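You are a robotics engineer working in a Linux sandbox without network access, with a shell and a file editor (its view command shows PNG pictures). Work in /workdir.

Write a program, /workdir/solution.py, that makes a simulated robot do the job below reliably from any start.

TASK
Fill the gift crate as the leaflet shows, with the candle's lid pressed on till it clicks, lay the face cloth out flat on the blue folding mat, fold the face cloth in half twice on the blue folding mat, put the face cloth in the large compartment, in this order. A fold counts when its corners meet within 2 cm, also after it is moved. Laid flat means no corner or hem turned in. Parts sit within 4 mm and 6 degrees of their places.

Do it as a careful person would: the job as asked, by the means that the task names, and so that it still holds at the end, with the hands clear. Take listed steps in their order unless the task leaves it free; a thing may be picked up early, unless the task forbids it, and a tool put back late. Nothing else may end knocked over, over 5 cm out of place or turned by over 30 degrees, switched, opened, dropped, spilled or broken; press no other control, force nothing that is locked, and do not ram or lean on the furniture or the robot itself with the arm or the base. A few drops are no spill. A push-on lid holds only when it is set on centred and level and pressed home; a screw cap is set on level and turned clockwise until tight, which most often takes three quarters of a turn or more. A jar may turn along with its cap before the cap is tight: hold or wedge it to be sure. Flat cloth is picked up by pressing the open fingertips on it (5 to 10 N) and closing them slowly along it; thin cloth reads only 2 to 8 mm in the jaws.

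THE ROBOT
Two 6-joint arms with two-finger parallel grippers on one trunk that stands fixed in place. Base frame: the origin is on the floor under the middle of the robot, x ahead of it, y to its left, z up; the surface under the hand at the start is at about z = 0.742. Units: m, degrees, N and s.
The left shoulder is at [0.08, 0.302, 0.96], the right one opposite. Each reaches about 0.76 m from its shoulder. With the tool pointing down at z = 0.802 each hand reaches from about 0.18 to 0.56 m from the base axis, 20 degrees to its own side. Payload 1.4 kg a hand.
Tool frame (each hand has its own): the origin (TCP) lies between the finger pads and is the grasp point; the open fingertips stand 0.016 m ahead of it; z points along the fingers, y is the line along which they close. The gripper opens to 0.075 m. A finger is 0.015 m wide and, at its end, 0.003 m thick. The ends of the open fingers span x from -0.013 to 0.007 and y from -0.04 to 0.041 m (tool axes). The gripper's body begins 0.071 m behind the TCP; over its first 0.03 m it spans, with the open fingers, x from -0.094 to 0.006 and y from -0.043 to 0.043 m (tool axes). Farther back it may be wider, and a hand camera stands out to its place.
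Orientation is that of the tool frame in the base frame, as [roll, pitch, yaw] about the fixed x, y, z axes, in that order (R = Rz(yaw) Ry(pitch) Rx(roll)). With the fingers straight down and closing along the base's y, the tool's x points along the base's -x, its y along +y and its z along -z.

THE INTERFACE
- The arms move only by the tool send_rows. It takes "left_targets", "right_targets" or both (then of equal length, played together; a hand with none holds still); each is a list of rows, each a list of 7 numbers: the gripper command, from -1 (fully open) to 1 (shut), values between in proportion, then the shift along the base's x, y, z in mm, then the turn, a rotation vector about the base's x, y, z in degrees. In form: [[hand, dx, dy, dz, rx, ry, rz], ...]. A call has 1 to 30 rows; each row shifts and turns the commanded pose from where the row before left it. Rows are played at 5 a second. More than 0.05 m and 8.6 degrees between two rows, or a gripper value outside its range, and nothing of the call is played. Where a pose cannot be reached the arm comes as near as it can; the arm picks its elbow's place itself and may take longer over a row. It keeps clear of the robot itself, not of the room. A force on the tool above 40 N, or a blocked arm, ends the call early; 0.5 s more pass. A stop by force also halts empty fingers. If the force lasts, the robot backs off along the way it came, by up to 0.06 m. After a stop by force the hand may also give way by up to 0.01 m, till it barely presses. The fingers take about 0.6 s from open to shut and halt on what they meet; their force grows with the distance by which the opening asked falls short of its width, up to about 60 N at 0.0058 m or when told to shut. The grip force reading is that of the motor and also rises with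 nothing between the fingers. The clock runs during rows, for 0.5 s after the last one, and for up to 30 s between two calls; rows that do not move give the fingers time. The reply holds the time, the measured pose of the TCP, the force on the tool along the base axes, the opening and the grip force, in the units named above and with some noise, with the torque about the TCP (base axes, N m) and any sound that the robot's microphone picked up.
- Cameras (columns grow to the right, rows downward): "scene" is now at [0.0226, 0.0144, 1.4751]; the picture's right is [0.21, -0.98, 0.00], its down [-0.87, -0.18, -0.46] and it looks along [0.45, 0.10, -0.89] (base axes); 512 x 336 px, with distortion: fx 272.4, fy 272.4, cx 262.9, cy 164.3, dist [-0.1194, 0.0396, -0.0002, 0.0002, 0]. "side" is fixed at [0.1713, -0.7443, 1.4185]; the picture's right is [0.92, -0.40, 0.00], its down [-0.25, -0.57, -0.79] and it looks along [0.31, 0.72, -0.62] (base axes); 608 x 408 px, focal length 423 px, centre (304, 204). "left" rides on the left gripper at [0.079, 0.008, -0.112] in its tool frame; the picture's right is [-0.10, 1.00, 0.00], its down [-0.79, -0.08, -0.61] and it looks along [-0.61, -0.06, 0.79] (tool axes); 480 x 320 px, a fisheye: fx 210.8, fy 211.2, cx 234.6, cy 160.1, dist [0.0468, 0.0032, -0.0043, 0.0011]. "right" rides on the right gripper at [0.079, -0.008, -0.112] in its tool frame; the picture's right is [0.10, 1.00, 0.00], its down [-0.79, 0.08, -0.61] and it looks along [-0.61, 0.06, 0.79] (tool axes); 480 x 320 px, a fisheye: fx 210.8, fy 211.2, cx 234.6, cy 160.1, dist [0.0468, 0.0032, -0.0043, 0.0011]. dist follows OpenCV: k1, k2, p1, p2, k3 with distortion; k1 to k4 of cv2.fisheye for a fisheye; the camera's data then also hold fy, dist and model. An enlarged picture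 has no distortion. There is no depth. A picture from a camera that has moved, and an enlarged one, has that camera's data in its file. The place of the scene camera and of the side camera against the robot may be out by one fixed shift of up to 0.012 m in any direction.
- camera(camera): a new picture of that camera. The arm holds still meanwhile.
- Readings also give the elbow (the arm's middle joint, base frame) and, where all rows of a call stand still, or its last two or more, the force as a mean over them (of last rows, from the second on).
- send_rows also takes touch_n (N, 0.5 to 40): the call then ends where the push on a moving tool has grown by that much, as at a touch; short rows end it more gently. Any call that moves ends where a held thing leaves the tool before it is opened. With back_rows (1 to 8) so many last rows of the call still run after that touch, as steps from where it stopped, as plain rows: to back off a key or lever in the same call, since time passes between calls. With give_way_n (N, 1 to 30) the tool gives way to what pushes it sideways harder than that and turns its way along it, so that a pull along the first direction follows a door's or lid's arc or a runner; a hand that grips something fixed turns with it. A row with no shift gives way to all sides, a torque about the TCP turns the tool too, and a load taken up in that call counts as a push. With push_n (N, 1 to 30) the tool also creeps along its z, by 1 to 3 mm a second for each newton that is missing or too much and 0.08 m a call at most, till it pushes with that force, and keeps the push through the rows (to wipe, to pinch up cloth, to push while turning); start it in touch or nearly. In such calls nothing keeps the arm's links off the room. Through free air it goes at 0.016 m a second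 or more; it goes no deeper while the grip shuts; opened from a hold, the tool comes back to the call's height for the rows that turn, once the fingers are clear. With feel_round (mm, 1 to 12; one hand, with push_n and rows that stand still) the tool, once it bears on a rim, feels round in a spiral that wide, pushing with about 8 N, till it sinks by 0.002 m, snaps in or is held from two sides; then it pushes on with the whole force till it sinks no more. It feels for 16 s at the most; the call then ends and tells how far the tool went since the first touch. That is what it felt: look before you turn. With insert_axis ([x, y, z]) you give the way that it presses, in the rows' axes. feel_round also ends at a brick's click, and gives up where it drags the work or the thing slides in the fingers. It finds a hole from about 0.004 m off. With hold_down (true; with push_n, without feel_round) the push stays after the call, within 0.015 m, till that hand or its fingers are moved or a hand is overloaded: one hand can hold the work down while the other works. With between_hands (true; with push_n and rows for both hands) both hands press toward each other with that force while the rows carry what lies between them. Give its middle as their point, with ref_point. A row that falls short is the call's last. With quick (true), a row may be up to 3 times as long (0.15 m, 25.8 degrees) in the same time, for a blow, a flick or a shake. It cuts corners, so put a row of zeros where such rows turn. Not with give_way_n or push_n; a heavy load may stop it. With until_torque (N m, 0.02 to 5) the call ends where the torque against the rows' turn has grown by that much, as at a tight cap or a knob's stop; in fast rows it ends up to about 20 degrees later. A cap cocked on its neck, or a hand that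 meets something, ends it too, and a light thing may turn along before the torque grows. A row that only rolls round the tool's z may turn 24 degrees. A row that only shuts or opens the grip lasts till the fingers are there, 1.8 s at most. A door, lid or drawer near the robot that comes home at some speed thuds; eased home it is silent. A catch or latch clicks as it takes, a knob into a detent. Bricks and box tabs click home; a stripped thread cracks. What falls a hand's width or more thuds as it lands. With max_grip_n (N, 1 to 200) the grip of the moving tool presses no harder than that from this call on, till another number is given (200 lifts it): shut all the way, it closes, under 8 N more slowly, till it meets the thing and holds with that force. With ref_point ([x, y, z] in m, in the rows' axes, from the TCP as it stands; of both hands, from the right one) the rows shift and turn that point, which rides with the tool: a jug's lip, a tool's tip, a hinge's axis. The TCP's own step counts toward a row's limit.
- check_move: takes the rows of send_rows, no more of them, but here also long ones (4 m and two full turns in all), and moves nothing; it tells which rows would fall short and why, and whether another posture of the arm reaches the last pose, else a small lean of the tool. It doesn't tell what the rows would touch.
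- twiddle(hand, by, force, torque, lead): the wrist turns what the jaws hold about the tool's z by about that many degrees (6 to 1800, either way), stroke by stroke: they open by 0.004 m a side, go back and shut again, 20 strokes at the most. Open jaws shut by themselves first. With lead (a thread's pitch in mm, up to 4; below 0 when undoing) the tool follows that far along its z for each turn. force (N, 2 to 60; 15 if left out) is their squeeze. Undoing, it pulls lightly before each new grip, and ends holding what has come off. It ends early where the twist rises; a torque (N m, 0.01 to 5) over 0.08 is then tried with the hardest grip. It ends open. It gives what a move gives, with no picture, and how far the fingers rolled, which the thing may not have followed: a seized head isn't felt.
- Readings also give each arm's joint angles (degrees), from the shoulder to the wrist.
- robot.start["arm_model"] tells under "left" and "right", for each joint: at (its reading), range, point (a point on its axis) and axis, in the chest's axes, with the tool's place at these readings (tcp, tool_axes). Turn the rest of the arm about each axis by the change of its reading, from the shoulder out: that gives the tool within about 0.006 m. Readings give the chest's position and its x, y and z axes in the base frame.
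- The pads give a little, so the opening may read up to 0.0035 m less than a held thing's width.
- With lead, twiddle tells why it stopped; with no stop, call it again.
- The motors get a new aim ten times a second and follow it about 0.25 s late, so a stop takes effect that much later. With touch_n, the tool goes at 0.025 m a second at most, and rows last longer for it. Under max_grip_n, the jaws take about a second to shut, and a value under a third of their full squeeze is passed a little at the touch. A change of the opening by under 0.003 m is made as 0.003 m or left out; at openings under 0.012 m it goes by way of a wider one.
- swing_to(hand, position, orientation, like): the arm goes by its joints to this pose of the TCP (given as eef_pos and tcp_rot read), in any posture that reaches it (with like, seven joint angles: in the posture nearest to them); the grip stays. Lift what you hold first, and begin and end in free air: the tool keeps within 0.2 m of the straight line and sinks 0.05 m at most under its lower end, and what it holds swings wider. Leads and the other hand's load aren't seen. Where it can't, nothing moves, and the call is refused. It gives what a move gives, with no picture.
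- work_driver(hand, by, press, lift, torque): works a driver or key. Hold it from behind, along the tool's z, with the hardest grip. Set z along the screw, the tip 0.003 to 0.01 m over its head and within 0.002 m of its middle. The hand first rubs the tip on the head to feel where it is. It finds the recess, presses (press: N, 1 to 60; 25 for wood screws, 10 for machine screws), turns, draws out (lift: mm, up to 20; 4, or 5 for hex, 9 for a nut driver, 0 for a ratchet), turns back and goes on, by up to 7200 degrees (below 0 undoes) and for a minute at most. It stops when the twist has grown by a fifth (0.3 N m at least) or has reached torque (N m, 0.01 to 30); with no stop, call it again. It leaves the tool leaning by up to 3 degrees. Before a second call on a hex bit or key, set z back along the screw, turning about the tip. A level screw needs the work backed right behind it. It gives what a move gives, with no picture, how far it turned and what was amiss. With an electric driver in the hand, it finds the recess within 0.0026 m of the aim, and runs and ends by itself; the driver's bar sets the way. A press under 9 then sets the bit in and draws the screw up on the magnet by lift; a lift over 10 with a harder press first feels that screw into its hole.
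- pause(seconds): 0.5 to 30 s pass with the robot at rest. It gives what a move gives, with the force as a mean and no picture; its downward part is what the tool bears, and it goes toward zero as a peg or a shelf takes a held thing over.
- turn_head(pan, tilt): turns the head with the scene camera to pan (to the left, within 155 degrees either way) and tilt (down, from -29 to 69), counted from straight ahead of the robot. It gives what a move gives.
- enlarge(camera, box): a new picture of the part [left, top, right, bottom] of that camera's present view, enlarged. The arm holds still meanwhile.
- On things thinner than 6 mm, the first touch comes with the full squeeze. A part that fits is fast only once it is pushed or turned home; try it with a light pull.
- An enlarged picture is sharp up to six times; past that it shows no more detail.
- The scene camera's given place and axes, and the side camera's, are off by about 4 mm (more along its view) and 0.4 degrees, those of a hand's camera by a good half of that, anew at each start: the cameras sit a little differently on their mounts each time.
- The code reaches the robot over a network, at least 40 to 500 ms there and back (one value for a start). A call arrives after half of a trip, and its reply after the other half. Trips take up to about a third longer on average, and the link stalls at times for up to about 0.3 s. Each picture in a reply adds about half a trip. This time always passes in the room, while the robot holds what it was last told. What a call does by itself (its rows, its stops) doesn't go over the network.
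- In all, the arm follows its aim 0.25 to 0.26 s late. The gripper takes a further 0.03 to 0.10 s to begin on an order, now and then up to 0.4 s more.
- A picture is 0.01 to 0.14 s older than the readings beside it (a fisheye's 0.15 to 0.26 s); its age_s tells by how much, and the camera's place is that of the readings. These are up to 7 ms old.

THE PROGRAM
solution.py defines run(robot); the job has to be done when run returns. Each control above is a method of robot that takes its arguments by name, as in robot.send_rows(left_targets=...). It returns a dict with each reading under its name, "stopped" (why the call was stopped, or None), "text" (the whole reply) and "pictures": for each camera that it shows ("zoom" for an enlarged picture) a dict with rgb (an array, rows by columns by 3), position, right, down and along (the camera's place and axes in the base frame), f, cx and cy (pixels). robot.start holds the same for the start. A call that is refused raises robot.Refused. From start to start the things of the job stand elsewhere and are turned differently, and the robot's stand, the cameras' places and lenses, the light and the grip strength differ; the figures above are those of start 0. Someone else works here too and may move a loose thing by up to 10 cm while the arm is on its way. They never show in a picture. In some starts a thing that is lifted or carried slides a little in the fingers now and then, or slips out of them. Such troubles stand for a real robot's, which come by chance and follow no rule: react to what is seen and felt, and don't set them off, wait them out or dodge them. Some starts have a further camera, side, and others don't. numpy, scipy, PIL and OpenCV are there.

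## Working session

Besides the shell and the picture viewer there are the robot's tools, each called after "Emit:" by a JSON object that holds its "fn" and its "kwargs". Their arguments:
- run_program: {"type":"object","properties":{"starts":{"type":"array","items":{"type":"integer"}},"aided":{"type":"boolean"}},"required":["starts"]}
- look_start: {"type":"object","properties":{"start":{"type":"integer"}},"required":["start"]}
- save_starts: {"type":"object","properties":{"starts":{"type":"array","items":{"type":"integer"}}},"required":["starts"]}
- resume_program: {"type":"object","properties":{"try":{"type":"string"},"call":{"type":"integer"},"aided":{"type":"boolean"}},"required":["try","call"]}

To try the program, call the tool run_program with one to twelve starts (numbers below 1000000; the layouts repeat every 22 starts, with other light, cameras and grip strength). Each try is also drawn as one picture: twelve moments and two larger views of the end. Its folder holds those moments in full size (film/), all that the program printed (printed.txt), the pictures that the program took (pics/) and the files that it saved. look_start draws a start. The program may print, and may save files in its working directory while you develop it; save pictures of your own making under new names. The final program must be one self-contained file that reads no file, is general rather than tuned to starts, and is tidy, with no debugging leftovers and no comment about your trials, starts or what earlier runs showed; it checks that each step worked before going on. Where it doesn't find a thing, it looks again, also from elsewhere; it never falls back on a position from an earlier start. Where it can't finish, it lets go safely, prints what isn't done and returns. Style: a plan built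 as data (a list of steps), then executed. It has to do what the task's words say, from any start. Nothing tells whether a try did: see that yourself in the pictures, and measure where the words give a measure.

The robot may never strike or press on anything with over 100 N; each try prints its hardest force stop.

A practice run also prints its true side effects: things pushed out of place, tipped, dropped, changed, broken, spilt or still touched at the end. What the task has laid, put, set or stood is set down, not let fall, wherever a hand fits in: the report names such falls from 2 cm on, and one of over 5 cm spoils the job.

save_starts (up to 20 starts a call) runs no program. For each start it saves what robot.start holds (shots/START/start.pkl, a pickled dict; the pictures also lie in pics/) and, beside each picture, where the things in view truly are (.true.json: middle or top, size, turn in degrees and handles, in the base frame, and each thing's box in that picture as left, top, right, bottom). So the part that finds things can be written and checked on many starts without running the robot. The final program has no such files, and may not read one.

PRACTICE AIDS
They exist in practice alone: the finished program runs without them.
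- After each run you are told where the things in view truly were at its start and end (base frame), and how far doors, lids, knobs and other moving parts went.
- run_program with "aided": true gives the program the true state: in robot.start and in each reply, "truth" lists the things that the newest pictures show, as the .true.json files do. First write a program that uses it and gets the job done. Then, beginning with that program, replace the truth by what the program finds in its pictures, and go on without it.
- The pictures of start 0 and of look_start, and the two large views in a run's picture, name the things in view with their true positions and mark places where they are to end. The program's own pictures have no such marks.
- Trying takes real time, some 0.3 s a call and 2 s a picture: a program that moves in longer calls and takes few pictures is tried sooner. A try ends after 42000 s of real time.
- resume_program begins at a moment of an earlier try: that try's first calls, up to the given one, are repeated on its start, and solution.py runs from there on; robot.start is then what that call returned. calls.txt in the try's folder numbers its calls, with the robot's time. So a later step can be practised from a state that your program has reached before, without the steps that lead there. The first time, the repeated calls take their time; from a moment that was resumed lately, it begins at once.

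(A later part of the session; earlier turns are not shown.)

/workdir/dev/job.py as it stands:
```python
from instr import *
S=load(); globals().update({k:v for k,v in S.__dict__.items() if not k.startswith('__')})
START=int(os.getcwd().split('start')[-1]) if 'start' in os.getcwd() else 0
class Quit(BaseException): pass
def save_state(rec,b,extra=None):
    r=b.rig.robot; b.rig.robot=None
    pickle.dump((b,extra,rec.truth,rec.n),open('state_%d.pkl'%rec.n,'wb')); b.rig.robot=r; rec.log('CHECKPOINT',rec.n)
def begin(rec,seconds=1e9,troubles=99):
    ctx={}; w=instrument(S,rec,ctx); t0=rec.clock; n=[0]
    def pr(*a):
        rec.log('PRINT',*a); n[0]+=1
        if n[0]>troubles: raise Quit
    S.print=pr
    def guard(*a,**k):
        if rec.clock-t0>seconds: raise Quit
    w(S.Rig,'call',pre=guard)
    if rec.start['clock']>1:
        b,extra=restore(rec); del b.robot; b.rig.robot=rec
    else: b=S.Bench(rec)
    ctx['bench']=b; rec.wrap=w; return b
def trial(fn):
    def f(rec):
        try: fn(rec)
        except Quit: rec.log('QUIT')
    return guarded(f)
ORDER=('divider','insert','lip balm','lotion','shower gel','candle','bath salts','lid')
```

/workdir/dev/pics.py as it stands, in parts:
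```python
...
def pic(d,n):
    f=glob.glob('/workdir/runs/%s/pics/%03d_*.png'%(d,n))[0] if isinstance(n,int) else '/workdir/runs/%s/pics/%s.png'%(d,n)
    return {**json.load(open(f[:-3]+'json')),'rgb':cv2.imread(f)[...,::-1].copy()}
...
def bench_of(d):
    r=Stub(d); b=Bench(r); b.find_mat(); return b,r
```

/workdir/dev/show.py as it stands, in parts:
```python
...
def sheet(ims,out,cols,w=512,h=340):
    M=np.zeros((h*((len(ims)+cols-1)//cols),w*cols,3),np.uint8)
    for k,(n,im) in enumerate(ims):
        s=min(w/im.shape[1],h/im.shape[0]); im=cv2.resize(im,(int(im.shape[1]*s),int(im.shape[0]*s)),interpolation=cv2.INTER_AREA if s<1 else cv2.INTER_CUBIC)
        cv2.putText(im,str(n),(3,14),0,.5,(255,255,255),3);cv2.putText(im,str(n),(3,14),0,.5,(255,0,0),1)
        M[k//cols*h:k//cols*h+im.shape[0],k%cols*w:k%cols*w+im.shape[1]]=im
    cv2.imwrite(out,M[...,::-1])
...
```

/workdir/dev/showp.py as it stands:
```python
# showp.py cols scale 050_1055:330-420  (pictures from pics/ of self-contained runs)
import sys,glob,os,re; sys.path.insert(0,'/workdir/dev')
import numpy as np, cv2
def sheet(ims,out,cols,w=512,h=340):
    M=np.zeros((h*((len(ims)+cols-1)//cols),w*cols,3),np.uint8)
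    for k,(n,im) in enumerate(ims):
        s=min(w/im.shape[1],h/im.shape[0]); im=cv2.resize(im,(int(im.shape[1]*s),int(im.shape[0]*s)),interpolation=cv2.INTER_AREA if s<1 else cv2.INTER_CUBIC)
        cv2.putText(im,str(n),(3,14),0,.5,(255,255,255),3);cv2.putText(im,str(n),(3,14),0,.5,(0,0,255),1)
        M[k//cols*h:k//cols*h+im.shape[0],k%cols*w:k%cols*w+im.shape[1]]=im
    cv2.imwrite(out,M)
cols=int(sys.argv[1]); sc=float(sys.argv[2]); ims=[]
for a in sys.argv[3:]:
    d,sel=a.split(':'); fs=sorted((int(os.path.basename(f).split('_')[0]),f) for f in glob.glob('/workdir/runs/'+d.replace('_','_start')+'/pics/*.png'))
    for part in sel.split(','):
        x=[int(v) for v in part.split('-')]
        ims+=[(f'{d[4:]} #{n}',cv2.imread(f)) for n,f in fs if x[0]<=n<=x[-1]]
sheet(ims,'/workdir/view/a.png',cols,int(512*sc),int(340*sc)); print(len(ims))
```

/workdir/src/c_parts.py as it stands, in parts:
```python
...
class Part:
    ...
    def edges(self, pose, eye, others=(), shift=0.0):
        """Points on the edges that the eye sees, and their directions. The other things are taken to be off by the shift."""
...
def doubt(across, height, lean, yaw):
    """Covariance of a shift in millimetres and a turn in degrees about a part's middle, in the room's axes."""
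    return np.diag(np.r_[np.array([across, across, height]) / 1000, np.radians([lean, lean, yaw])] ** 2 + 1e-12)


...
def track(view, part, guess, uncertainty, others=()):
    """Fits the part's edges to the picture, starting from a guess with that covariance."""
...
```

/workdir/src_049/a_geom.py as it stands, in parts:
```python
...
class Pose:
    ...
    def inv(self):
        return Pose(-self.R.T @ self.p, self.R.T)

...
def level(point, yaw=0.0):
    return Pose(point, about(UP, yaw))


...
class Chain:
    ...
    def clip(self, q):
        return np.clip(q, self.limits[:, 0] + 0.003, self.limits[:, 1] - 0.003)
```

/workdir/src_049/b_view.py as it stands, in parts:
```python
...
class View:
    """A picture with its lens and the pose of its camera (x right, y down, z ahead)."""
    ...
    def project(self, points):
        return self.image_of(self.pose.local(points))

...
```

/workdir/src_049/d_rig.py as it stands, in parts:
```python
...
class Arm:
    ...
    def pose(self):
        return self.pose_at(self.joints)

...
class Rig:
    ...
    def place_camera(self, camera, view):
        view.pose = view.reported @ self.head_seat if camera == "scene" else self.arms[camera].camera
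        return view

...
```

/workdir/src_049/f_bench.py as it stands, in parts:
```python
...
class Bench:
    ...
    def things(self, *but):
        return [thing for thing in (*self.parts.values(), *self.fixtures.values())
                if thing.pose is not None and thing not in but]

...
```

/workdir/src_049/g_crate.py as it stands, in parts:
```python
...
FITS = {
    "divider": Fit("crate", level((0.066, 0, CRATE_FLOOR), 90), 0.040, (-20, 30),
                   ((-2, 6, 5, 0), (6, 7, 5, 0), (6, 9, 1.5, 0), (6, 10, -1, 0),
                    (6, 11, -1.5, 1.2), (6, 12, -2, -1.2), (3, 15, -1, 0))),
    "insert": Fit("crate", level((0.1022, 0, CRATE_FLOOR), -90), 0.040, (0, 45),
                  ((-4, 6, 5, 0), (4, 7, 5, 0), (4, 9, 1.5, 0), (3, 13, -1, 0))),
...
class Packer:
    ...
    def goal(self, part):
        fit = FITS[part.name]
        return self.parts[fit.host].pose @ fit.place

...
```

View /workdir/view/a.png

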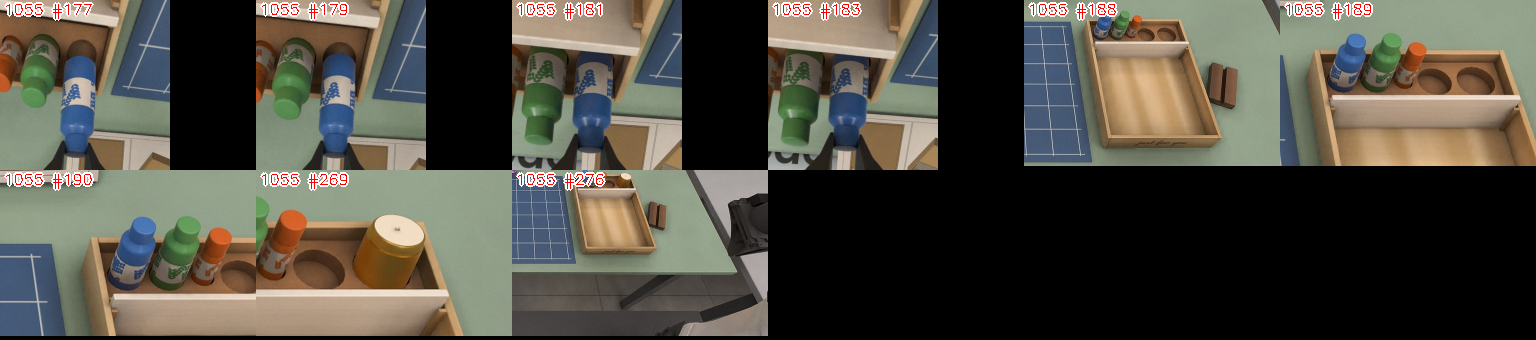

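```bash
cd /workdir && ls runs/050_start1055/pics/*.png | xargs -n1 basename | sort -n | sed -n 60,260p | sed 's/.png//' | tr '\n' ' '; ls runs/050_start1055/pics/*.png | wc -l; head -12 runs/050_start1055/calls.txt; grep -c -E "enlarge|camera" runs/050_start1055/calls.txt
```

```text
151_zoom 153_zoom 157_zoom 158_zoom 159_zoom 162_zoom 166_zoom 172_zoom 177_zoom 179_zoom 181_zoom 183_zoom 188_zoom 189_zoom 190_zoom 192_zoom 196_zoom 202_zoom 207_zoom 209_zoom 211_zoom 213_zoom 217_zoom 219_zoom 220_zoom 222_zoom 223_right 228_zoom 229_zoom 230_zoom 231_zoom 232_zoom 233_zoom 234_zoom 235_zoom 236_zoom 237_zoom 239_zoom 240_zoom 241_scene 244_scene 245_zoom 246_zoom 248_scene 251_scene 252_zoom 253_zoom 255_scene 257_left 258_right 261_left 262_right 265_zoom 266_zoom 267_zoom 268_zoom 269_zoom 270_zoom 271_zoom 272_zoom 273_zoom 274_zoom 275_zoom 276_zoom 277_zoom 278_scene 281_scene 282_zoom 283_zoom 285_scene 288_scene 289_zoom 290_zoom 292_scene 294_left 295_right 298_left 299_right 302_zoom 310_zoom 311_zoom 312_zoom 313_zoom 314_zoom 315_zoom 316_zoom 317_zoom 318_scene 321_scene 322_zoom 323_zoom 325_scene 328_scene 329_zoom 330_zoom 332_scene 334_left 335_right 338_left 339_right 342_zoom 343_zoom 344_zoom 345_zoom 346_zoom 347_zoom 348_zoom 349_zoom 350_zoom 351_zoom 352_zoom 353_zoom 354_scene 357_scene 358_zoom 359_zoom 361_scene 364_scene 365_zoom 366_zoom 368_scene 370_left 371_right 374_left 375_right 378_zoom 379_zoom 380_zoom 381_zoom 382_zoom 383_zoom 384_zoom 385_zoom 386_zoom 387_zoom 388_zoom 389_zoom 390_zoom 391_scene 394_scene 395_zoom 396_zoom 398_scene 401_scene 402_zoom 403_zoom 405_scene 407_left 408_right 411_left 412_right 415_zoom 416_right 421_zoom 422_zoom 423_zoom 424_zoom 425_zoom 426_zoom 427_zoom 428_zoom 429_zoom 430_zoom 431_zoom 432_zoom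 433_scene 436_scene 437_zoom 438_zoom 440_scene 443_scene 444_zoom 445_zoom 447_scene 449_left 450_right 453_left 454_right 457_zoom 461_zoom 467_zoom 471_zoom 473_zoom 475_zoom 477_zoom 481_zoom 482_zoom 483_zoom 486_zoom 490_zoom 495_zoom 496_right 500_zoom 501_zoom 502_zoom 503_zoom 504_zoom 505_zoom 506_zoom 507_zoom 508_zoom 1935
1 2.7 s send_rows
2 3.9 s turn_head
3 4.2 s camera
4 4.5 s enlarge
5 8.2 s send_rows
6 8.4 s camera
7 8.8 s camera
8 11.9 s send_rows
9 12.1 s camera
10 12.4 s camera
11 15.3 s send_rows
12 15.5 s camera
1931
```

```bash
cd /workdir && python3 dev/showp.py 5 0.62 050_1055:202-223,302,310,415-416,457-496
```

```text
28
```

View /workdir/view/a.png

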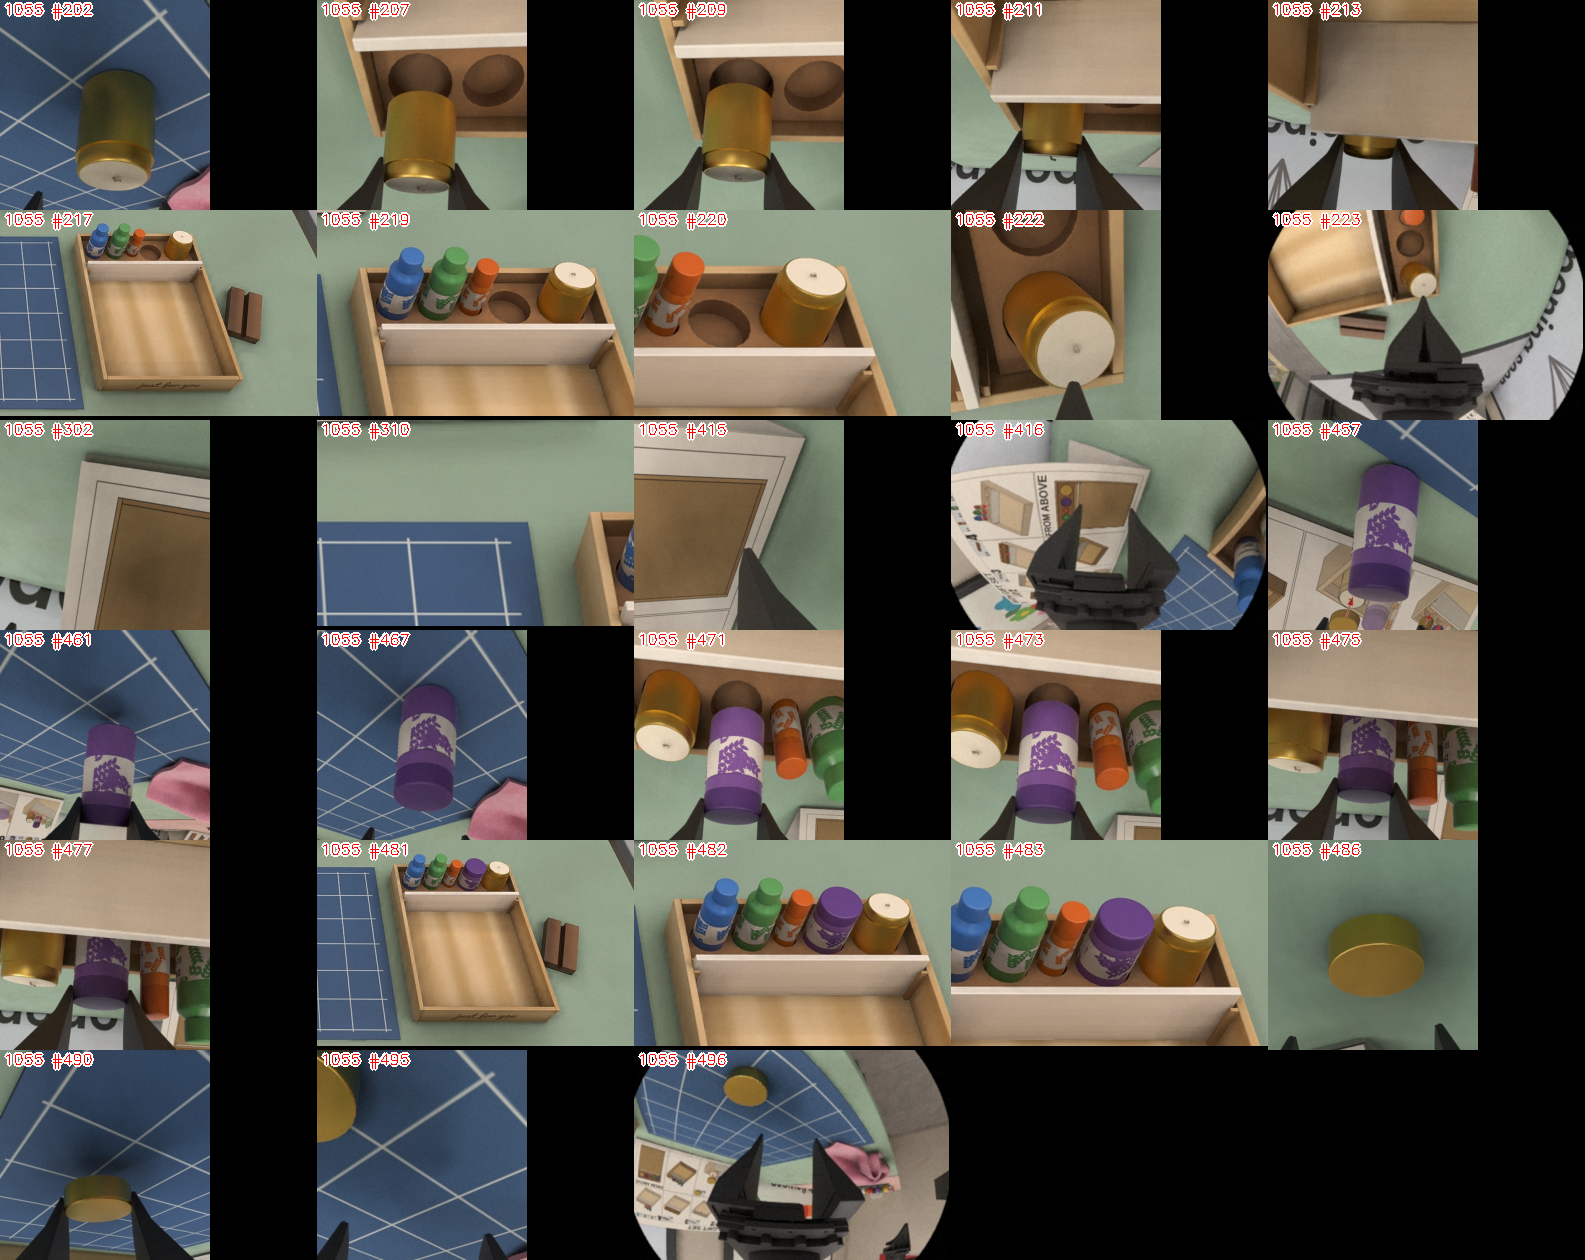

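```bash
cd /workdir && cat dev/pics.py; cat src/c_parts.py
```

```text
"""a Bench rebuilt from the pictures of a run without calls.pkl"""
from job import *
import json
def pic(d,n):
    f=glob.glob('/workdir/runs/%s/pics/%03d_*.png'%(d,n))[0] if isinstance(n,int) else '/workdir/runs/%s/pics/%s.png'%(d,n)
    return {**json.load(open(f[:-3]+'json')),'rgb':cv2.imread(f)[...,::-1].copy()}
class Stub:
    Refused=RuntimeError
    def __init__(s,d): s.d=d; s.q=[3,4]; s.start=pickle.load(open('/workdir/shots/%d/start.pkl'%(int(d.split('start')[1])%22),'rb'))
    def __getattr__(s,name):
        def f(**k):
            if name in('camera','enlarge'): p=pic(s.d,s.q.pop(0)); return {'pictures':{'zoom':p,k['camera']:p}}
            return {'stopped':None,'text':''}
        return f
def bench_of(d):
    r=Stub(d); b=Bench(r); b.find_mat(); return b,r


# ---------------------------------------------------------------- the parts

@dataclass
class Solid:
    """A box or an upright cylinder in its part's frame."""
    centre: np.ndarray
    half: np.ndarray
    round: bool

    def distance(self, points):
        off = np.abs(points - self.centre)
        off = np.stack([norm(off[..., :2]), off[..., 2]], -1) - self.half[1:] if self.round else off - self.half
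        return norm(np.maximum(off, 0)) + np.minimum(off.max(-1), 0)

    def blocks(self, points, ends):
        """Whether the lines from the points to their ends pass through it."""
        start, step, half = points - self.centre, ends - points + 1e-12, self.half - 0.0004
        enter, leave = np.sort([(-half - start) / step, (half - start) / step], 0)
        if self.round:
            speed = norm(step[:, :2])
            nearest = -dot(start[:, :2], step[:, :2]) / speed ** 2
            miss = norm(start[:, :2] + nearest[:, None] * step[:, :2])
            within = np.sqrt(np.maximum(half[0] ** 2 - miss ** 2, 0)) / speed
            enter[:, 0], leave[:, 0] = nearest - within, nearest + within
        return np.maximum(enter.max(1), 0) < np.minimum(leave.min(1), 1)

    def rim(self, end, spacing, ease=0.0):
        """Points round its top (end = 1) or bottom (end = -1), each with the edge's direction."""
        if self.round:
            angle = np.linspace(0, 2 * np.pi, int(2 * np.pi * self.half[0] / spacing) + 4, endpoint=False)
            out = np.c_[np.cos(angle), np.sin(angle), 0 * angle]
            return np.c_[self.centre + (out + end * UP) * (self.half - ease), np.cross(UP, out)]
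        return np.concatenate([self.line((sign * out + end * UP) * self.half, along, spacing)
                               for out, along in ((EX, EY), (EY, EX)) for sign in (-1, 1)])

    def line(self, middle, along, spacing):
        count = int(2 * (self.half @ along) / spacing) + 6
        shares = (np.arange(count)[:, None] + 0.5) * 2 / count - 1
        return np.c_[self.centre + middle + shares * along * self.half, np.tile(along, (count, 1))]

    def sides(self, eye, spacing):
        """Points on its upright edges, or on the outline of its round wall as the eye sees it."""
        if self.round:
            toward = at_height(eye - self.centre, 0)
            angle = np.degrees(np.arccos(min(self.half[0] / norm(toward), 1)))
            middles = [direction(bearing(toward) + sign * angle) for sign in (-1, 1)]
        else:
            middles = [a * EX + b * EY for a in (-1, 1) for b in (-1, 1)]
        return np.concatenate([self.line(middle * self.half, UP, spacing) for middle in middles])


def box(x, y, z, is_round=False):
    """A solid from its spans in millimetres; a single number is a half width."""
    low, high = np.transpose([span if np.ndim(span) else (-span, span) for span in (x, y, z)]) / 1000
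    return Solid((low + high) / 2, np.abs(high - low) / 2, is_round)


def cylinder(radius, z, x=0.0):
    return box((x - radius, x + radius), radius, z, True)


def rings(radius, *heights):
    """Solids whose top edges are the borders of a label or a cap."""
    return [cylinder(radius, (0, z)) for z in heights]


@dataclass(eq=False)
class Part:
    """A rigid thing. Its frame stands at the middle of its foot.

    `drawn` are the solids whose edges show in pictures, `rims` those of which only the top edge shows.
    """
    name: str
    colour: str
    solids: list
    drawn: list = None
    rims: list = ()
    holes: list = ()
    pose: Pose = None
    seated_in: "Part" = None

    def __post_init__(self):
        self.drawn = self.drawn or self.solids
        self.round = self.solids[0].round
        self.half = np.max([solid.centre + solid.half for solid in self.solids], 0) * (1, 1, 0.5)
        self.height = 2 * self.half[2]
        self.middle = UP * self.half[2]
        self.hull = np.concatenate([solid.rim(end, 0.008) for solid in self.drawn for end in (-1, 1)])[:, :3]

    @property
    def fallen(self):
        return self.pose.lean > 45

    def distance(self, points):
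        local = self.pose.local(points)
        return np.max([np.min([solid.distance(local) for solid in self.solids], 0)]
                      + [-hole.distance(local) for hole in self.holes], 0)

    def resting(self, spot, turn):
        """Its pose when it rests on the spot, turned so."""
        return Pose(spot - at_height(turn @ self.middle, (self.hull @ turn[2]).min()), turn)

    def shows_yaw(self, pose):
        return not self.round or abs(pose.R[2, 2]) < 0.9

    def blocks(self, pose, points, ends):
        points, ends = pose.local(points), pose.local(ends)
        return np.any([solid.blocks(points, ends) for solid in self.solids], 0)

    def edges(self, pose, eye, others=(), shift=0.0):
        """Points on the edges that the eye sees, and their directions. The other things are taken to be off by the shift."""
        spacing = norm(self.half) / 30
        ease = 0.0003 * self.round
        outline = np.concatenate([solid.rim(end, spacing, ease) for solid in self.drawn for end in (-1, 1)]
                                 + [solid.sides(pose.local(eye), spacing) for solid in self.drawn])
        if self.round:
            points = pose(outline[:, :3])
            outline = outline[~self.blocks(pose, points, 2 * points - eye)]
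        edges = np.concatenate([outline] + [solid.rim(1, spacing) for solid in self.rims])
        points = pose(edges[:, :3])
        hidden = self.blocks(pose, points, eye)
        for other in others:
            hidden |= other.blocks(other.pose.shifted(shift), points, eye)
        return points[~hidden], edges[~hidden, 3:] @ pose.R.T


HOLDER_FLOOR = 0.005
CRATE_FLOOR = 0.006
COMPARTMENT = np.array([-0.034, 0, 0])

# for each item: its hole's place along the insert, and the hole's radius, in millimetres
HOLES = {"shower gel": (-74.2, 14.8), "lotion": (-38.6, 14.8), "lip balm": (-8.0, 9.8),
         "bath salts": (25.6, 17.8), "candle": (69.2, 19.8)}


def make_parts():
    bottle = [cylinder(14, (0, 60)), cylinder(9.3, (68, 82))]
    shoulder = [cylinder(13.9, (50, 64)), cylinder(11.5, (60, 69))]
    candle = [cylinder(19, (0, 36))]
    walls = [solid for s in (-1, 1) for solid in (
        box((s * 131, s * 137), 102, (0, 46)), box(137, (s * 96, s * 102), (0, 46)),
        box((58.5, 62.5), (s * 91, s * 97), (0, 46)), box((69.5, 73.5), (s * 91, s * 97), (0, 46)))]
    return {part.name: part for part in (
        Part("crate", "wood", walls + [box(137, 102, (0, 6))], [box(137, 102, (0, 46))], [box(131, 96, (6, 46))]),
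        Part("divider", "white", [box(95, 3, (0, 52))]),
        Part("insert", "cork", [box(94.5, 26, (0, 26))],
             rims=[cylinder(radius, (12, 26), x) for x, radius in HOLES.values()],
             holes=[cylinder(radius, (12, 60), x) for x, radius in HOLES.values()]),
        Part("shower gel", "blue", bottle + shoulder, bottle, rings(14, 21.5, 45.7)),
        Part("lotion", "green", bottle + shoulder, bottle, rings(14, 21.5, 45.7)),
        Part("lip balm", "orange", [cylinder(9, (0, 68))], rims=rings(9, 19.3, 41.5, 49.5)),
        Part("bath salts", "purple", [cylinder(17, (0, 62))], rims=rings(17, 20.1, 42, 49.8)),
        Part("candle", "gold", candle + [cylinder(17.6, (30, 44))], candle, [cylinder(16.4, (40, 44))]),
        Part("lid", "gold", [cylinder(19.6, (0, 12.7))]))}


# ---------------------------------------------------------------- finding parts in pictures

@dataclass
class Sighting:
    """A fitted pose, the share of the part's visible edge points that bear it out, and how many there are."""
    pose: Pose
    quality: float
    points: int

    @property
    def evidence(self):
        return (self.quality - 0.45) * min(self.points, 260)


def best_of(sightings):
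    return max(filter(None, sightings), key=lambda sighting: sighting.evidence, default=None)


def doubt(across, height, lean, yaw):
    """Covariance of a shift in millimetres and a turn in degrees about a part's middle, in the room's axes."""
    return np.diag(np.r_[np.array([across, across, height]) / 1000, np.radians([lean, lean, yaw])] ** 2 + 1e-12)


def displaced(part, pose, twist):
    middle, turn = pose(part.middle), rotation(twist[3:])
    return Pose(turn @ (pose.p - middle) + middle + twist[:3], turn @ pose.R)


def edge_profiles(view, part, guess, twist, others, spread):
    """Searches across each visible edge of the part.

    Gives how a twist moves the edges, in pixels, and for every offset searched the way to the nearest edge seen.
    """
    pose = displaced(part, guess, twist)
    points, along = part.edges(pose, view.pose.p, others, twist[:3] * bool(part.seated_in))
    pixels = view.project(points)
    keep = view.contains(pixels, 4) & ~view.lookup(view.fingers, pixels)
    points, along, pixels = points[keep], along[keep], pixels[keep]
    if len(points) < 20:
        return None, None
    tangent = unit(view.project(points + 1e-4 * along) - pixels)
    normal = tangent[:, ::-1] * (1, -1)
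    per_shift = np.stack([dot(view.project(points + 1e-5 * e) - pixels, normal) / 1e-5 for e in np.eye(3)], 1)
    slope = np.c_[per_shift, np.cross(points - pose(part.middle), per_shift)]
    reach = int(min(3 * norm(slope @ spread).max(), 90)) + 5
    offsets = np.arange(-reach - 1, reach + 2)
    grid = (pixels[:, None] + offsets[:, None] * normal[:, None]).astype(np.float32)
    right, down = (cv2.remap(image, grid[..., 0], grid[..., 1], cv2.INTER_LINEAR) for image in view.gradients)
    strength, sideways = (norm(right * d[:, :1, None] + down * d[:, 1:, None]) for d in (normal, tangent))
    before, here, after = strength[:, :-2], strength[:, 1:-1], strength[:, 2:]
    peak = ((here > before) & (here >= after) & (here > view.grain) & (here > 2 * sideways[:, 1:-1])
            & (here > 0.45 * ndimage.maximum_filter1d(here, 9)))
    places = offsets[1:-1] + (after - before) / (2 * np.maximum(2 * here - before - after, 1e-9))
    below = np.maximum.accumulate(np.where(peak, places, -1e3), 1) - offsets[1:-1]
    above = np.minimum.accumulate(np.where(peak, places, 1e3)[:, ::-1], 1)[:, ::-1] - offsets[1:-1]
    return slope, np.where(np.abs(below) < np.abs(above), below, above)


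def best_twist(slope, gaps, spread):
    """Random search, coarse to fine, for the twist that brings most edges onto edges in the picture."""
    random = np.random.default_rng(0)
    rows = thin_out(np.arange(len(gaps)), 140)
    moves, reach, misses = (slope @ spread)[rows], gaps.shape[1] // 2, np.abs(gaps)
    best = np.zeros((1, 6))
    for size in (1.2, 0.5, 0.25, 0.12, 0.06):
        tries = np.r_[best, best[random.integers(len(best), size=900)] + size * random.normal(size=(900, 6))]
        at = np.clip(np.rint(tries @ moves.T).astype(int) + reach, 0, 2 * reach)
        tolerance = max(1.5, size * reach / 7)
        cost = np.minimum(misses[rows, at] / tolerance, 1).mean(1) + 0.004 * dot(tries, tries)
        best = tries[np.argsort(cost)[:15]]
    return spread @ best[0]


def track(view, part, guess, uncertainty, others=()):
    """Fits the part's edges to the picture, starting from a guess with that covariance."""
    spread, twist = np.linalg.cholesky(uncertainty), np.zeros(6)
    others = [other for other in others if other is not part and other.pose is not None]
    for share, tolerance in ((1, 0), (0.3, 0), (0, 3.0), (0, 2.0), (0, 1.5), (0, 1.5)):
        slope, gaps = edge_profiles(view, part, guess, twist, others, spread * share)
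        if slope is None:
            return Sighting(guess, 0.0, len(part.hull))
        if share:
            twist = twist + best_twist(slope, gaps, spread * share)
            continue
        gap = gaps[:, gaps.shape[1] // 2]
        blur = np.maximum(1, 0.00025 * norm(slope[:, :3]))
        weighted = slope.T * np.maximum(1 - (gap / (1.5 * tolerance * blur)) ** 2, 0) ** 2 / (1.5 * blur) ** 2
        prior = np.linalg.inv(uncertainty)
        twist = twist + np.linalg.solve(weighted @ slope + prior, weighted @ gap - prior @ twist)
    return Sighting(displaced(part, guess, twist), (np.abs(gap) < 1.3 * blur).sum() / (len(gap) + 10), len(gap))


# colours that may be mistaken for one another
LOOKALIKES = {"cork": ("wood",), "orange": ("wood", "cork"), "gold": ("wood", "cork", "gold"), "white": ("wood", "white")}


def convex_mask(view, pixels):
    mask = np.zeros(view.rgb.shape[:2], np.uint8)
    return (cv2.fillConvexPoly(mask, cv2.convexHull(np.rint(pixels).astype(np.int32)), 1) if len(pixels) else mask) > 0


def resting_poses(part, fallen):
    """The ways in which the part may stand or lie on the table, with its middle over the origin."""
    if fallen:
        return [part.resting(UP * TABLE_Z, about(UP, yaw) @ about(EX, 90)) for yaw in range(0, 360, 12 if part.round else 8)]
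    yaws = {"crate": range(-30, 31, 5), "divider": range(-90, 90, 6), "insert": range(-90, 90, 9)}
    return [level(UP * (TABLE_Z + HOLDER_FLOOR * (part.name == "divider")), yaw) for yaw in yaws.get(part.name, [0])]


def half_turns(part, pose, upright):
    """The pose, and the other poses that give the part about the same outline."""
    axes = {"crate": [], "divider": [], "lid": [], "insert": [UP, EX, EY]}.get(part.name, [EY])
    poses = [pose] + [displaced(part, pose, np.r_[0, 0, 0, np.pi * pose.R @ axis]) for axis in axes]
    return [pose for pose in poses if pose.lean < 45 or not upright]


def patches(view, part, others):
    """The pixels that have the part's colour and don't belong to another thing. The crate's wood shows by its shade of yellow."""
    mask, yellow = view.mask(part.colour) & ~view.mask("table"), view.hsv[..., 0] - 12 * view.hsv[..., 2]
    for other in others:
        if other is not part and other.pose is not None and other.colour in LOOKALIKES.get(part.colour, ()):
            own = (yellow > 26.7) & (yellow < 41) if other.colour == "wood" and part.colour != "white" else True
            mask &= ~(convex_mask(view, view.project(other.pose(other.hull))) & own)
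    return mask


def matches(view, part, others, fallen):
    """Poses on the table at which the part's outline fits a patch of its colour, each with a score."""
    mask, bright = patches(view, part, others), view.hsv[..., 2]
    table = convex_mask(view, pixels_of(shrink(view.mask("table") & (bright > np.percentile(bright, 90) / 2), 7)))
    stats, centres = cv2.connectedComponentsWithStats(grow(mask, 5).astype(np.uint8))[2:]
    for blob in 1 + np.argsort(-stats[1:, 4])[:12]:
        for rest in resting_poses(part, fallen):
            middle = rest(part.middle)
            spot = view.on_plane(centres[blob], middle[2])
            outline = view.project(rest(part.hull) + spot - middle) - centres[blob]
            outline = cv2.convexHull(np.rint(outline).astype(np.int32))
            area, size = cv2.contourArea(outline), np.abs(outline).max() + 6
            if norm(spot[:2]) > 1.05 or area < 12 or stats[blob, 4] < 0.15 * area:
                break
            inside = cv2.fillConvexPoly(np.zeros((2 * size + 1,) * 2, np.uint8), outline + size, 1) > 0
            ring = grow(inside, 11) & ~inside
            kernel = (inside / inside.sum() - ring / ring.sum()).astype(np.float32)
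            left, top, width, height = stats[blob, :4]
            window = np.pad(mask, size)[top:top + height + 2 * size, left:left + width + 2 * size]
            _, score, _, at = cv2.minMaxLoc(cv2.matchTemplate(window.astype(np.float32), kernel, cv2.TM_CCORR))
            spot = view.on_plane(np.add(at, (left, top)), middle[2])
            if score > 0.2 and view.lookup(table, view.project(at_height(spot, TABLE_Z))):
                yield score, rest.shifted(spot - middle)


def rough_poses(views, part, others, fallen):
    """The three best matches that differ from one another."""
    poses = []
    for _, pose in sorted((match for view in views for match in matches(view, part, others, fallen)), key=lambda match: -match[0]):
        if all(norm(pose(part.middle) - other(part.middle)) > 0.02 or abs(wrap(pose.angle_to(other), 180)) > 20 for other in poses):
            poses.append(pose)
    return poses[:3]


def grounded(view, part, pose, others):
    """The pose moved along the line of sight till the part rests on the table or on other things."""
    core = pose(part.middle + 0.96 * (np.r_[part.hull, (part.hull + np.roll(part.hull, 1, 0)) / 2] - part.middle))
    ray = pose(part.middle) - view.pose.p
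    shifts = (TABLE_Z + np.arange(0, 0.06, 0.001) - pose(part.hull)[:, 2].min())[:, None] * ray / ray[2]
    return pose.shifted(shifts[np.argmax(gaps_to(others, core + shifts[:, None], 0).min(1) > -0.001)])


def fit_patch(view, part, guess, others):
    """Fits a plain part, which may have fallen on other things at any slant, to its patch of colour and to its edges."""
    near = grow(convex_mask(view, view.project(guess(part.hull))), 61)
    pixels = pixels_of(grow(largest_blob(shrink(patches(view, part, []), 3) & near), 5))
    ways = np.array([direction(angle)[:2] for angle in range(0, 360, 10)]).T
    patch, bounds = convex_mask(view, pixels), (pixels @ ways).max(0, initial=-1e3)

    def outlined(pose, leeway):
        def misfit(twist):
            return (view.project(displaced(part, pose, twist)(part.hull)) @ ways).max(0) - bounds
        return displaced(part, pose, solve(misfit, np.sqrt(np.diag(leeway)), spread=4.0))

    def tracked(pose, leeway, credit):
        sighting = track(view, part, pose, leeway, others)
        shape = convex_mask(view, view.project(part.edges(sighting.pose, view.pose.p, others)[0]))
        overlap = (shape & patch).sum() / ((shape | patch).sum() + 1)
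        return Sighting(sighting.pose, credit + 0.3 * sighting.quality - 2 * (1 - overlap), 2 * len(part.hull))

    flat = guess.raised(CRATE_FLOOR * any(other.distance(guess(part.middle)) < 0 for other in others))
    sightings = [tracked(pose, doubt(6, 1, 0, 5), 0.7) for pose in (flat, outlined(flat, doubt(10, 0, 0, 10)))]
    for way in map(direction, range(0, 360, 60)):
        pose = displaced(part, guess, np.r_[0, 0, 0, np.radians(25) * way])
        for leeway in (doubt(10, 5, 10, 10), doubt(3, 0.5, 5, 5)):
            pose = grounded(view, part, outlined(pose, leeway), others)
        sightings.append(tracked(pose, doubt(2, 1, 3, 2), 0.63))
    return best_of(sightings)


def fit_edges(view, part, guess, others):
    """Fits a part that has marks, and may have fallen on other things at any slant, by its edges alone."""
    ray = guess(part.middle) - view.pose.p
    propped = min(gaps_to(others, guess(part.hull) + rise * ray / ray[2], 0).min() for rise in (0, 0.04)) < 0.01
    starts = [(0.003, 0, 0), (0.04, 0, 0)] + [(0.025, 18, guess.yaw + way) for way in range(0, 360, 90)]
    poses = [displaced(part, pose, np.r_[rise * ray / ray[2], np.radians(slant) * direction(way)])
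             for pose in half_turns(part, guess, False) for rise, slant, way in (starts if propped else starts[:1])]
    for shift, rise, lean, turn, kept in ((8, 4, 10, 6, 8), (4, 3, 6, 3, 4), (2, 1, 3, 2, 1)):
        leeway = doubt(shift, rise, lean if propped else 1, turn)
        sightings = sorted((track(view, part, pose, leeway, others) for pose in poses), key=lambda sighting: -sighting.evidence)[:kept]
        poses = [grounded(view, part, sighting.pose, others) for sighting in sightings]
    # the outline is the same any way up: the marks decide
    twins = [track(view, part, pose, doubt(1, 1, 1, 1), others) for pose in half_turns(part, sightings[0].pose, False)]
    return max(twins, key=lambda twin: (twin.quality - 0.75 * sightings[0].quality) * twin.points)


def spot(view, part, others, fallen=False):
    """The best sighting of the part anywhere in the picture, standing or lying; or None."""
    sightings = [track(view, part, pose, doubt(6, 1, 0, 5 * part.shows_yaw(pose)), others)
                 for rough in rough_poses([view], part, others, fallen) for pose in half_turns(part, rough, not fallen)]
    sightings = [sighting for sighting in sightings if view.contains(view.project(sighting.pose(part.hull))).mean() > 0.85]
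    for twin in (other for other in others if other.colour == part.colour and other is not part):
        sightings = [sighting for sighting in sightings if np.median(twin.distance(sighting.pose(part.hull))) > 0.015]
    return best_of(sightings)
```

```bash
cd /workdir && cat src/b_view.py | head -150; grep -n "def look\|def place_camera\|def balance" -A16 src/d_rig.py | head -90
```

```text
# ---------------------------------------------------------------- pictures

TABLE_Z = 0.740
MAT_Z = 0.742
MAT_HALF = np.array([0.165, 0.170])
GRID_PITCH = 0.05
TABLE_GREEN = np.array([0.83, 1.0, 0.87])

# hue and its tolerance in degrees, least and greatest saturation, least brightness
COLOURS = {
    "mat": (214, 14, 0.30, 0.80, 0.15),
    "table": (130, 45, 0.06, 0.33, 0.22),
    "cloth": (345, 18, 0.17, 0.75, 0.18),
    "wood": (33, 12, 0.20, 0.75, 0.20),
    "cork": (27, 11, 0.36, 0.80, 0.12),
    "white": (0, 181, -1.0, 0.20, 0.30),
    "blue": (214, 14, 0.52, 1.00, 0.25),
    "green": (121, 20, 0.32, 0.90, 0.18),
    "orange": (22, 10, 0.58, 1.00, 0.25),
    "purple": (268, 20, 0.27, 0.90, 0.15),
    "gold": (52, 16, 0.40, 1.00, 0.15),
}


def square(size):
    return np.ones((size, size), np.uint8)


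def grow(mask, size):
    return cv2.dilate(mask.astype(np.uint8), square(size)) > 0


def shrink(mask, size):
    return cv2.erode(mask.astype(np.uint8), square(size)) > 0


def largest_blob(mask):
    count, labels, stats, _ = cv2.connectedComponentsWithStats(mask.astype(np.uint8))
    return labels == 1 + np.argmax(stats[1:, 4]) if count > 1 else mask > 0


def pixels_of(mask):
    return np.argwhere(mask)[:, ::-1].astype(float)


def thin_out(rows, count):
    return rows[np.random.default_rng(0).permutation(len(rows))[:count]]


class View:
    """A picture with its lens and the pose of its camera (x right, y down, z ahead)."""

    def __init__(self, picture, gains=1.0):
        self.rgb = picture["rgb"].astype(np.float32) / 255
        self.size = np.array(self.rgb.shape[1::-1])
        self.focal = np.array([picture["f"], picture.get("fy", picture["f"])])
        self.centre = np.array([picture["cx"], picture["cy"]]) - 0.5
        self.lens, self.dist = picture.get("model"), picture.get("dist")
        self.reported = Pose(picture["position"],
                             orthonormal(np.c_[picture["right"], picture["down"], picture["along"]]))
        self.pose = self.reported
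        self.tint(gains)

    def tint(self, gains):
        self.rgb = self.rgb * np.float32(gains)
        self.smooth = cv2.GaussianBlur(self.rgb, (0, 0), 0.9)
        self.hsv = cv2.cvtColor(self.smooth, cv2.COLOR_RGB2HSV)
        self.gradients = [cv2.Sobel(self.smooth, -1, dx, 1 - dx, scale=1 / 8) for dx in (1, 0)]
        self.grain = max(0.008, 3 * np.median(norm(self.gradients[0][::4, ::4])))
        dark = (self.hsv[..., 2] < 0.27) & (self.hsv[..., 1] * self.hsv[..., 2] < 0.05)
        self.fingers = grow(shrink(dark, 5), 11)

    def _stretch(self, r):
        k, s = self.dist, r * r
        if self.lens == "fisheye":
            return 1 + s * (k[0] + s * (k[1] + s * (k[2] + s * k[3])))
        return 1 + s * (k[0] + s * k[1]) if self.lens == "radial" else np.ones_like(r)

    def image_of(self, local):
        """Pixels of points given in the camera's axes."""
        across = norm(local[..., :2])[..., None] + 1e-12
        ahead = local[..., 2:]
        r = np.arctan2(across, ahead) if self.lens == "fisheye" else across / np.maximum(ahead, 1e-3)
        return local[..., :2] / across * r * self._stretch(r) * self.focal + self.centre

    def project(self, points):
        return self.image_of(self.pose.local(points))

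    def local_rays(self, pixels):
        flat = (np.asarray(pixels, float) - self.centre) / self.focal
        seen = r = norm(flat)[..., None] + 1e-12
        for _ in range(8 if self.lens else 0):
            r = seen / self._stretch(r)
        angle = r if self.lens == "fisheye" else np.arctan(r)
        return np.concatenate([flat / seen * np.sin(angle), np.cos(angle)], -1)

    def on_plane(self, pixels, z):
        return meet_plane(self.pose, self.local_rays(pixels), z)

    def contains(self, pixels, border=0):
        return ((pixels >= border) & (pixels <= self.size - 1 - border)).all(-1)

    def lookup(self, image, pixels):
        """The nearest pixel's value, and zero outside the picture."""
        at = np.clip(np.rint(pixels), 0, self.size - 1).astype(int)
        return image[at[..., 1], at[..., 0]] * self.contains(pixels)

    def white_balance(self, table_points):
        """Gains that turn the commonest colour at these points into the table's green."""
        pixels = self.project(table_points)
        at = np.rint(pixels[self.contains(pixels)]).astype(int)
        colours = self.smooth[at[:, 1], at[:, 0]]
        logs = np.log(TABLE_GREEN / colours[colours.min(1) > 0.2])
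        logs -= logs.mean(1, keepdims=True)
        alike = max(cKDTree(logs).query_ball_point(logs, 0.03), key=len)
        return np.exp(np.median(logs[alike], 0))

    def mask(self, colour):
        hue, tolerance, least, most, darkest = COLOURS[colour]
        h, s, v = cv2.split(self.hsv)
        return (np.abs(wrap(h - hue)) < tolerance) & (s > least) & (s <= most) & (v > darkest)


def meet_plane(camera, local_rays, z):
    rays = local_rays @ camera.R.T
    return camera.p + rays * ((z - camera.p[2]) / np.minimum(rays[..., 2:], -0.03))


def solve(residuals, scale, start=None, spread=1.0, rounds=8, usual=0.0):
    """Least squares that discounts residuals beyond `spread`; a parameter `scale` off `usual` costs one unit."""
    scale = np.asarray(scale, float)
    eye = np.eye(len(scale))
    x = np.zeros(len(scale)) if start is None else (start - usual) / scale
    for _ in range(rounds):
        now = residuals(usual + x * scale)
        slope = np.stack([residuals(usual + (x + 1e-5 * e) * scale) - now for e in eye], 1) / 1e-5
        weighted = slope.T / (1 + (now / spread) ** 2) * (np.abs(slope).max(1) < 1e4)
        step = np.linalg.solve(weighted @ slope + eye, -weighted @ now - x)
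        x = x + step
        if np.abs(step).max() < 2e-3:
            break
    return usual + x * scale


# ---------------------------------------------------------------- the mat

def mat_features(view):
    """Pixels on the mat's grid lines, just inside its border, and on the table just outside it."""
161:    def balance(self, camera, view, table_points):
162-        gains = view.white_balance(table_points)
163-        view.tint(gains)
164-        self.gains[camera] = self.gains[camera] * gains
165-
166:    def place_camera(self, camera, view):
167-        view.pose = view.reported @ self.head_seat if camera == "scene" else self.arms[camera].camera
168-        return view
169-
170:    def look(self, camera, at=None, margin=0.0):
171-        """A picture of the camera's whole view, or an enlarged one of the points `at` with a margin."""
172-        arm = self.arms.get(camera)
173-        if at is None:
174-            picture = self.call("camera", camera=camera)["pictures"][camera]
175-        else:
176-            lens, at = self.place_camera(camera, arm.lens if arm else self.head), np.atleast_2d(at)
177-            pixels, pad = lens.project(at), (margin * lens.focal[0] / norm(at - lens.pose.p))[:, None]
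178-            low = np.clip((pixels - pad).min(0), 0, lens.size - 30)
179-            high = np.clip((pixels + pad).max(0), low + 30, lens.size)
180-            picture = self.call("enlarge", camera=camera, box=[int(x) for x in (*low, *high)])["pictures"]["zoom"]
181-        view = View(picture, self.gains[camera])
182-        if arm:
183-            arm.reading = view.reported @ arm.nominal_mount.inv()
184-        return self.place_camera(camera, view)
185-
186-    def play(self, commands, rest=0, widths=None, **options):
```

```bash
cd /workdir/dev && cat > t3.py <<'E'
from pics import *
d='050_start1055'
b,r=bench_of(d); print('mat',b.mat.p)
P=b.parts
def V(n): return b.rig.place_camera('scene',View(pic(d,n),b.rig.gains['scene']))
off=b.mat.p-np.array([.48,-.035,.742])
P['crate'].pose=level(np.array([.48,-.33,.74])+off); v=V(217); s=track(v,P['crate'],P['crate'].pose,doubt(5,0,0,2)); P['crate'].pose=s.pose; print('crate',s.quality,s.pose.p-off)
for n in('divider','insert','shower gel','lotion','lip balm'):
    g=P[FITS[n].host].pose@FITS[n].place; s=track(V(219),P[n],g,doubt(2,0,0,1),b.things()); P[n].pose=s.pose; P[n].seated_in=P[FITS[n].host]; print(n,round(s.quality,2),(s.pose.p-off).round(4))
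c=P['candle']; goal=P['insert'].pose@FITS['candle'].place
ims=[]
def draw(v,pose,tag):
    im=(np.clip(v.rgb,0,1)*255).astype(np.uint8).copy()
    for p in v.project(c.edges(pose,v.pose.p,b.things(c))[0]): cv2.circle(im,tuple(int(x) for x in p),1,(0,0,255),-1)
    ims.append((tag,im))
for n in(220,269,483):
  v=V(n)
  for lw in((2.5,1.5,1.5,0),(5,1,0,0),(2.5,3,5,0),(3,4,8,0)):
    s=track(v,c,goal,doubt(*lw),b.things()); o=goal.inv()@s.pose
    print(n,lw,round(s.quality,2),s.points,(1000*(s.pose(c.middle)-goal(c.middle))).round(1),round(o.lean,1)); draw(v,s.pose,'%d %s %.2f'%(n,lw,s.quality))
from show import sheet
sheet(ims,'/workdir/view/a.png',4,440,292)
E
python3 t3.py
```

```text
mat [ 0.4758 -0.0301  0.742 ]
crate 0.7651663405088063 [ 0.4795 -0.3295  0.74  ]
divider 0.67 [ 0.5447 -0.3286  0.746 ]
insert 0.53 [ 0.5841 -0.3289  0.746 ]
shower gel 0.88 [ 0.5849 -0.2555  0.758 ]
lotion 0.86 [ 0.5854 -0.2913  0.758 ]
lip balm 0.64 [ 0.5854 -0.3207  0.758 ]
220 (2.5, 1.5, 1.5, 0) 0.51 160 [ 2.1 -0.1  1.5] 3.1
220 (5, 1, 0, 0) 0.33 156 [ 4.1 -1.2  0.1] 0.0
220 (2.5, 3, 5, 0) 0.7 178 [2.3 0.4 9.7] 11.2
220 (3, 4, 8, 0) 0.71 180 [ 1.6  0.9 10.7] 11.3
269 (2.5, 1.5, 1.5, 0) 0.5 158 [ 2.1 -0.1  1.3] 3.0
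269 (5, 1, 0, 0) 0.36 156 [ 4.1 -0.8  0.2] 0.0
269 (2.5, 3, 5, 0) 0.52 162 [1.2 0.6 2.7] 4.0
269 (3, 4, 8, 0) 0.71 180 [ 1.6  0.9 10.8] 11.5
483 (2.5, 1.5, 1.5, 0) 0.49 156 [ 4.  -1.6  0. ] 2.1
483 (5, 1, 0, 0) 0.41 156 [ 4.5 -2.  -0.1] 0.0
483 (2.5, 3, 5, 0) 0.48 154 [ 2.9 -0.9 -0.8] 4.0
483 (3, 4, 8, 0) 0.82 166 [ 5.1 -1.8  4.1] 11.1
```

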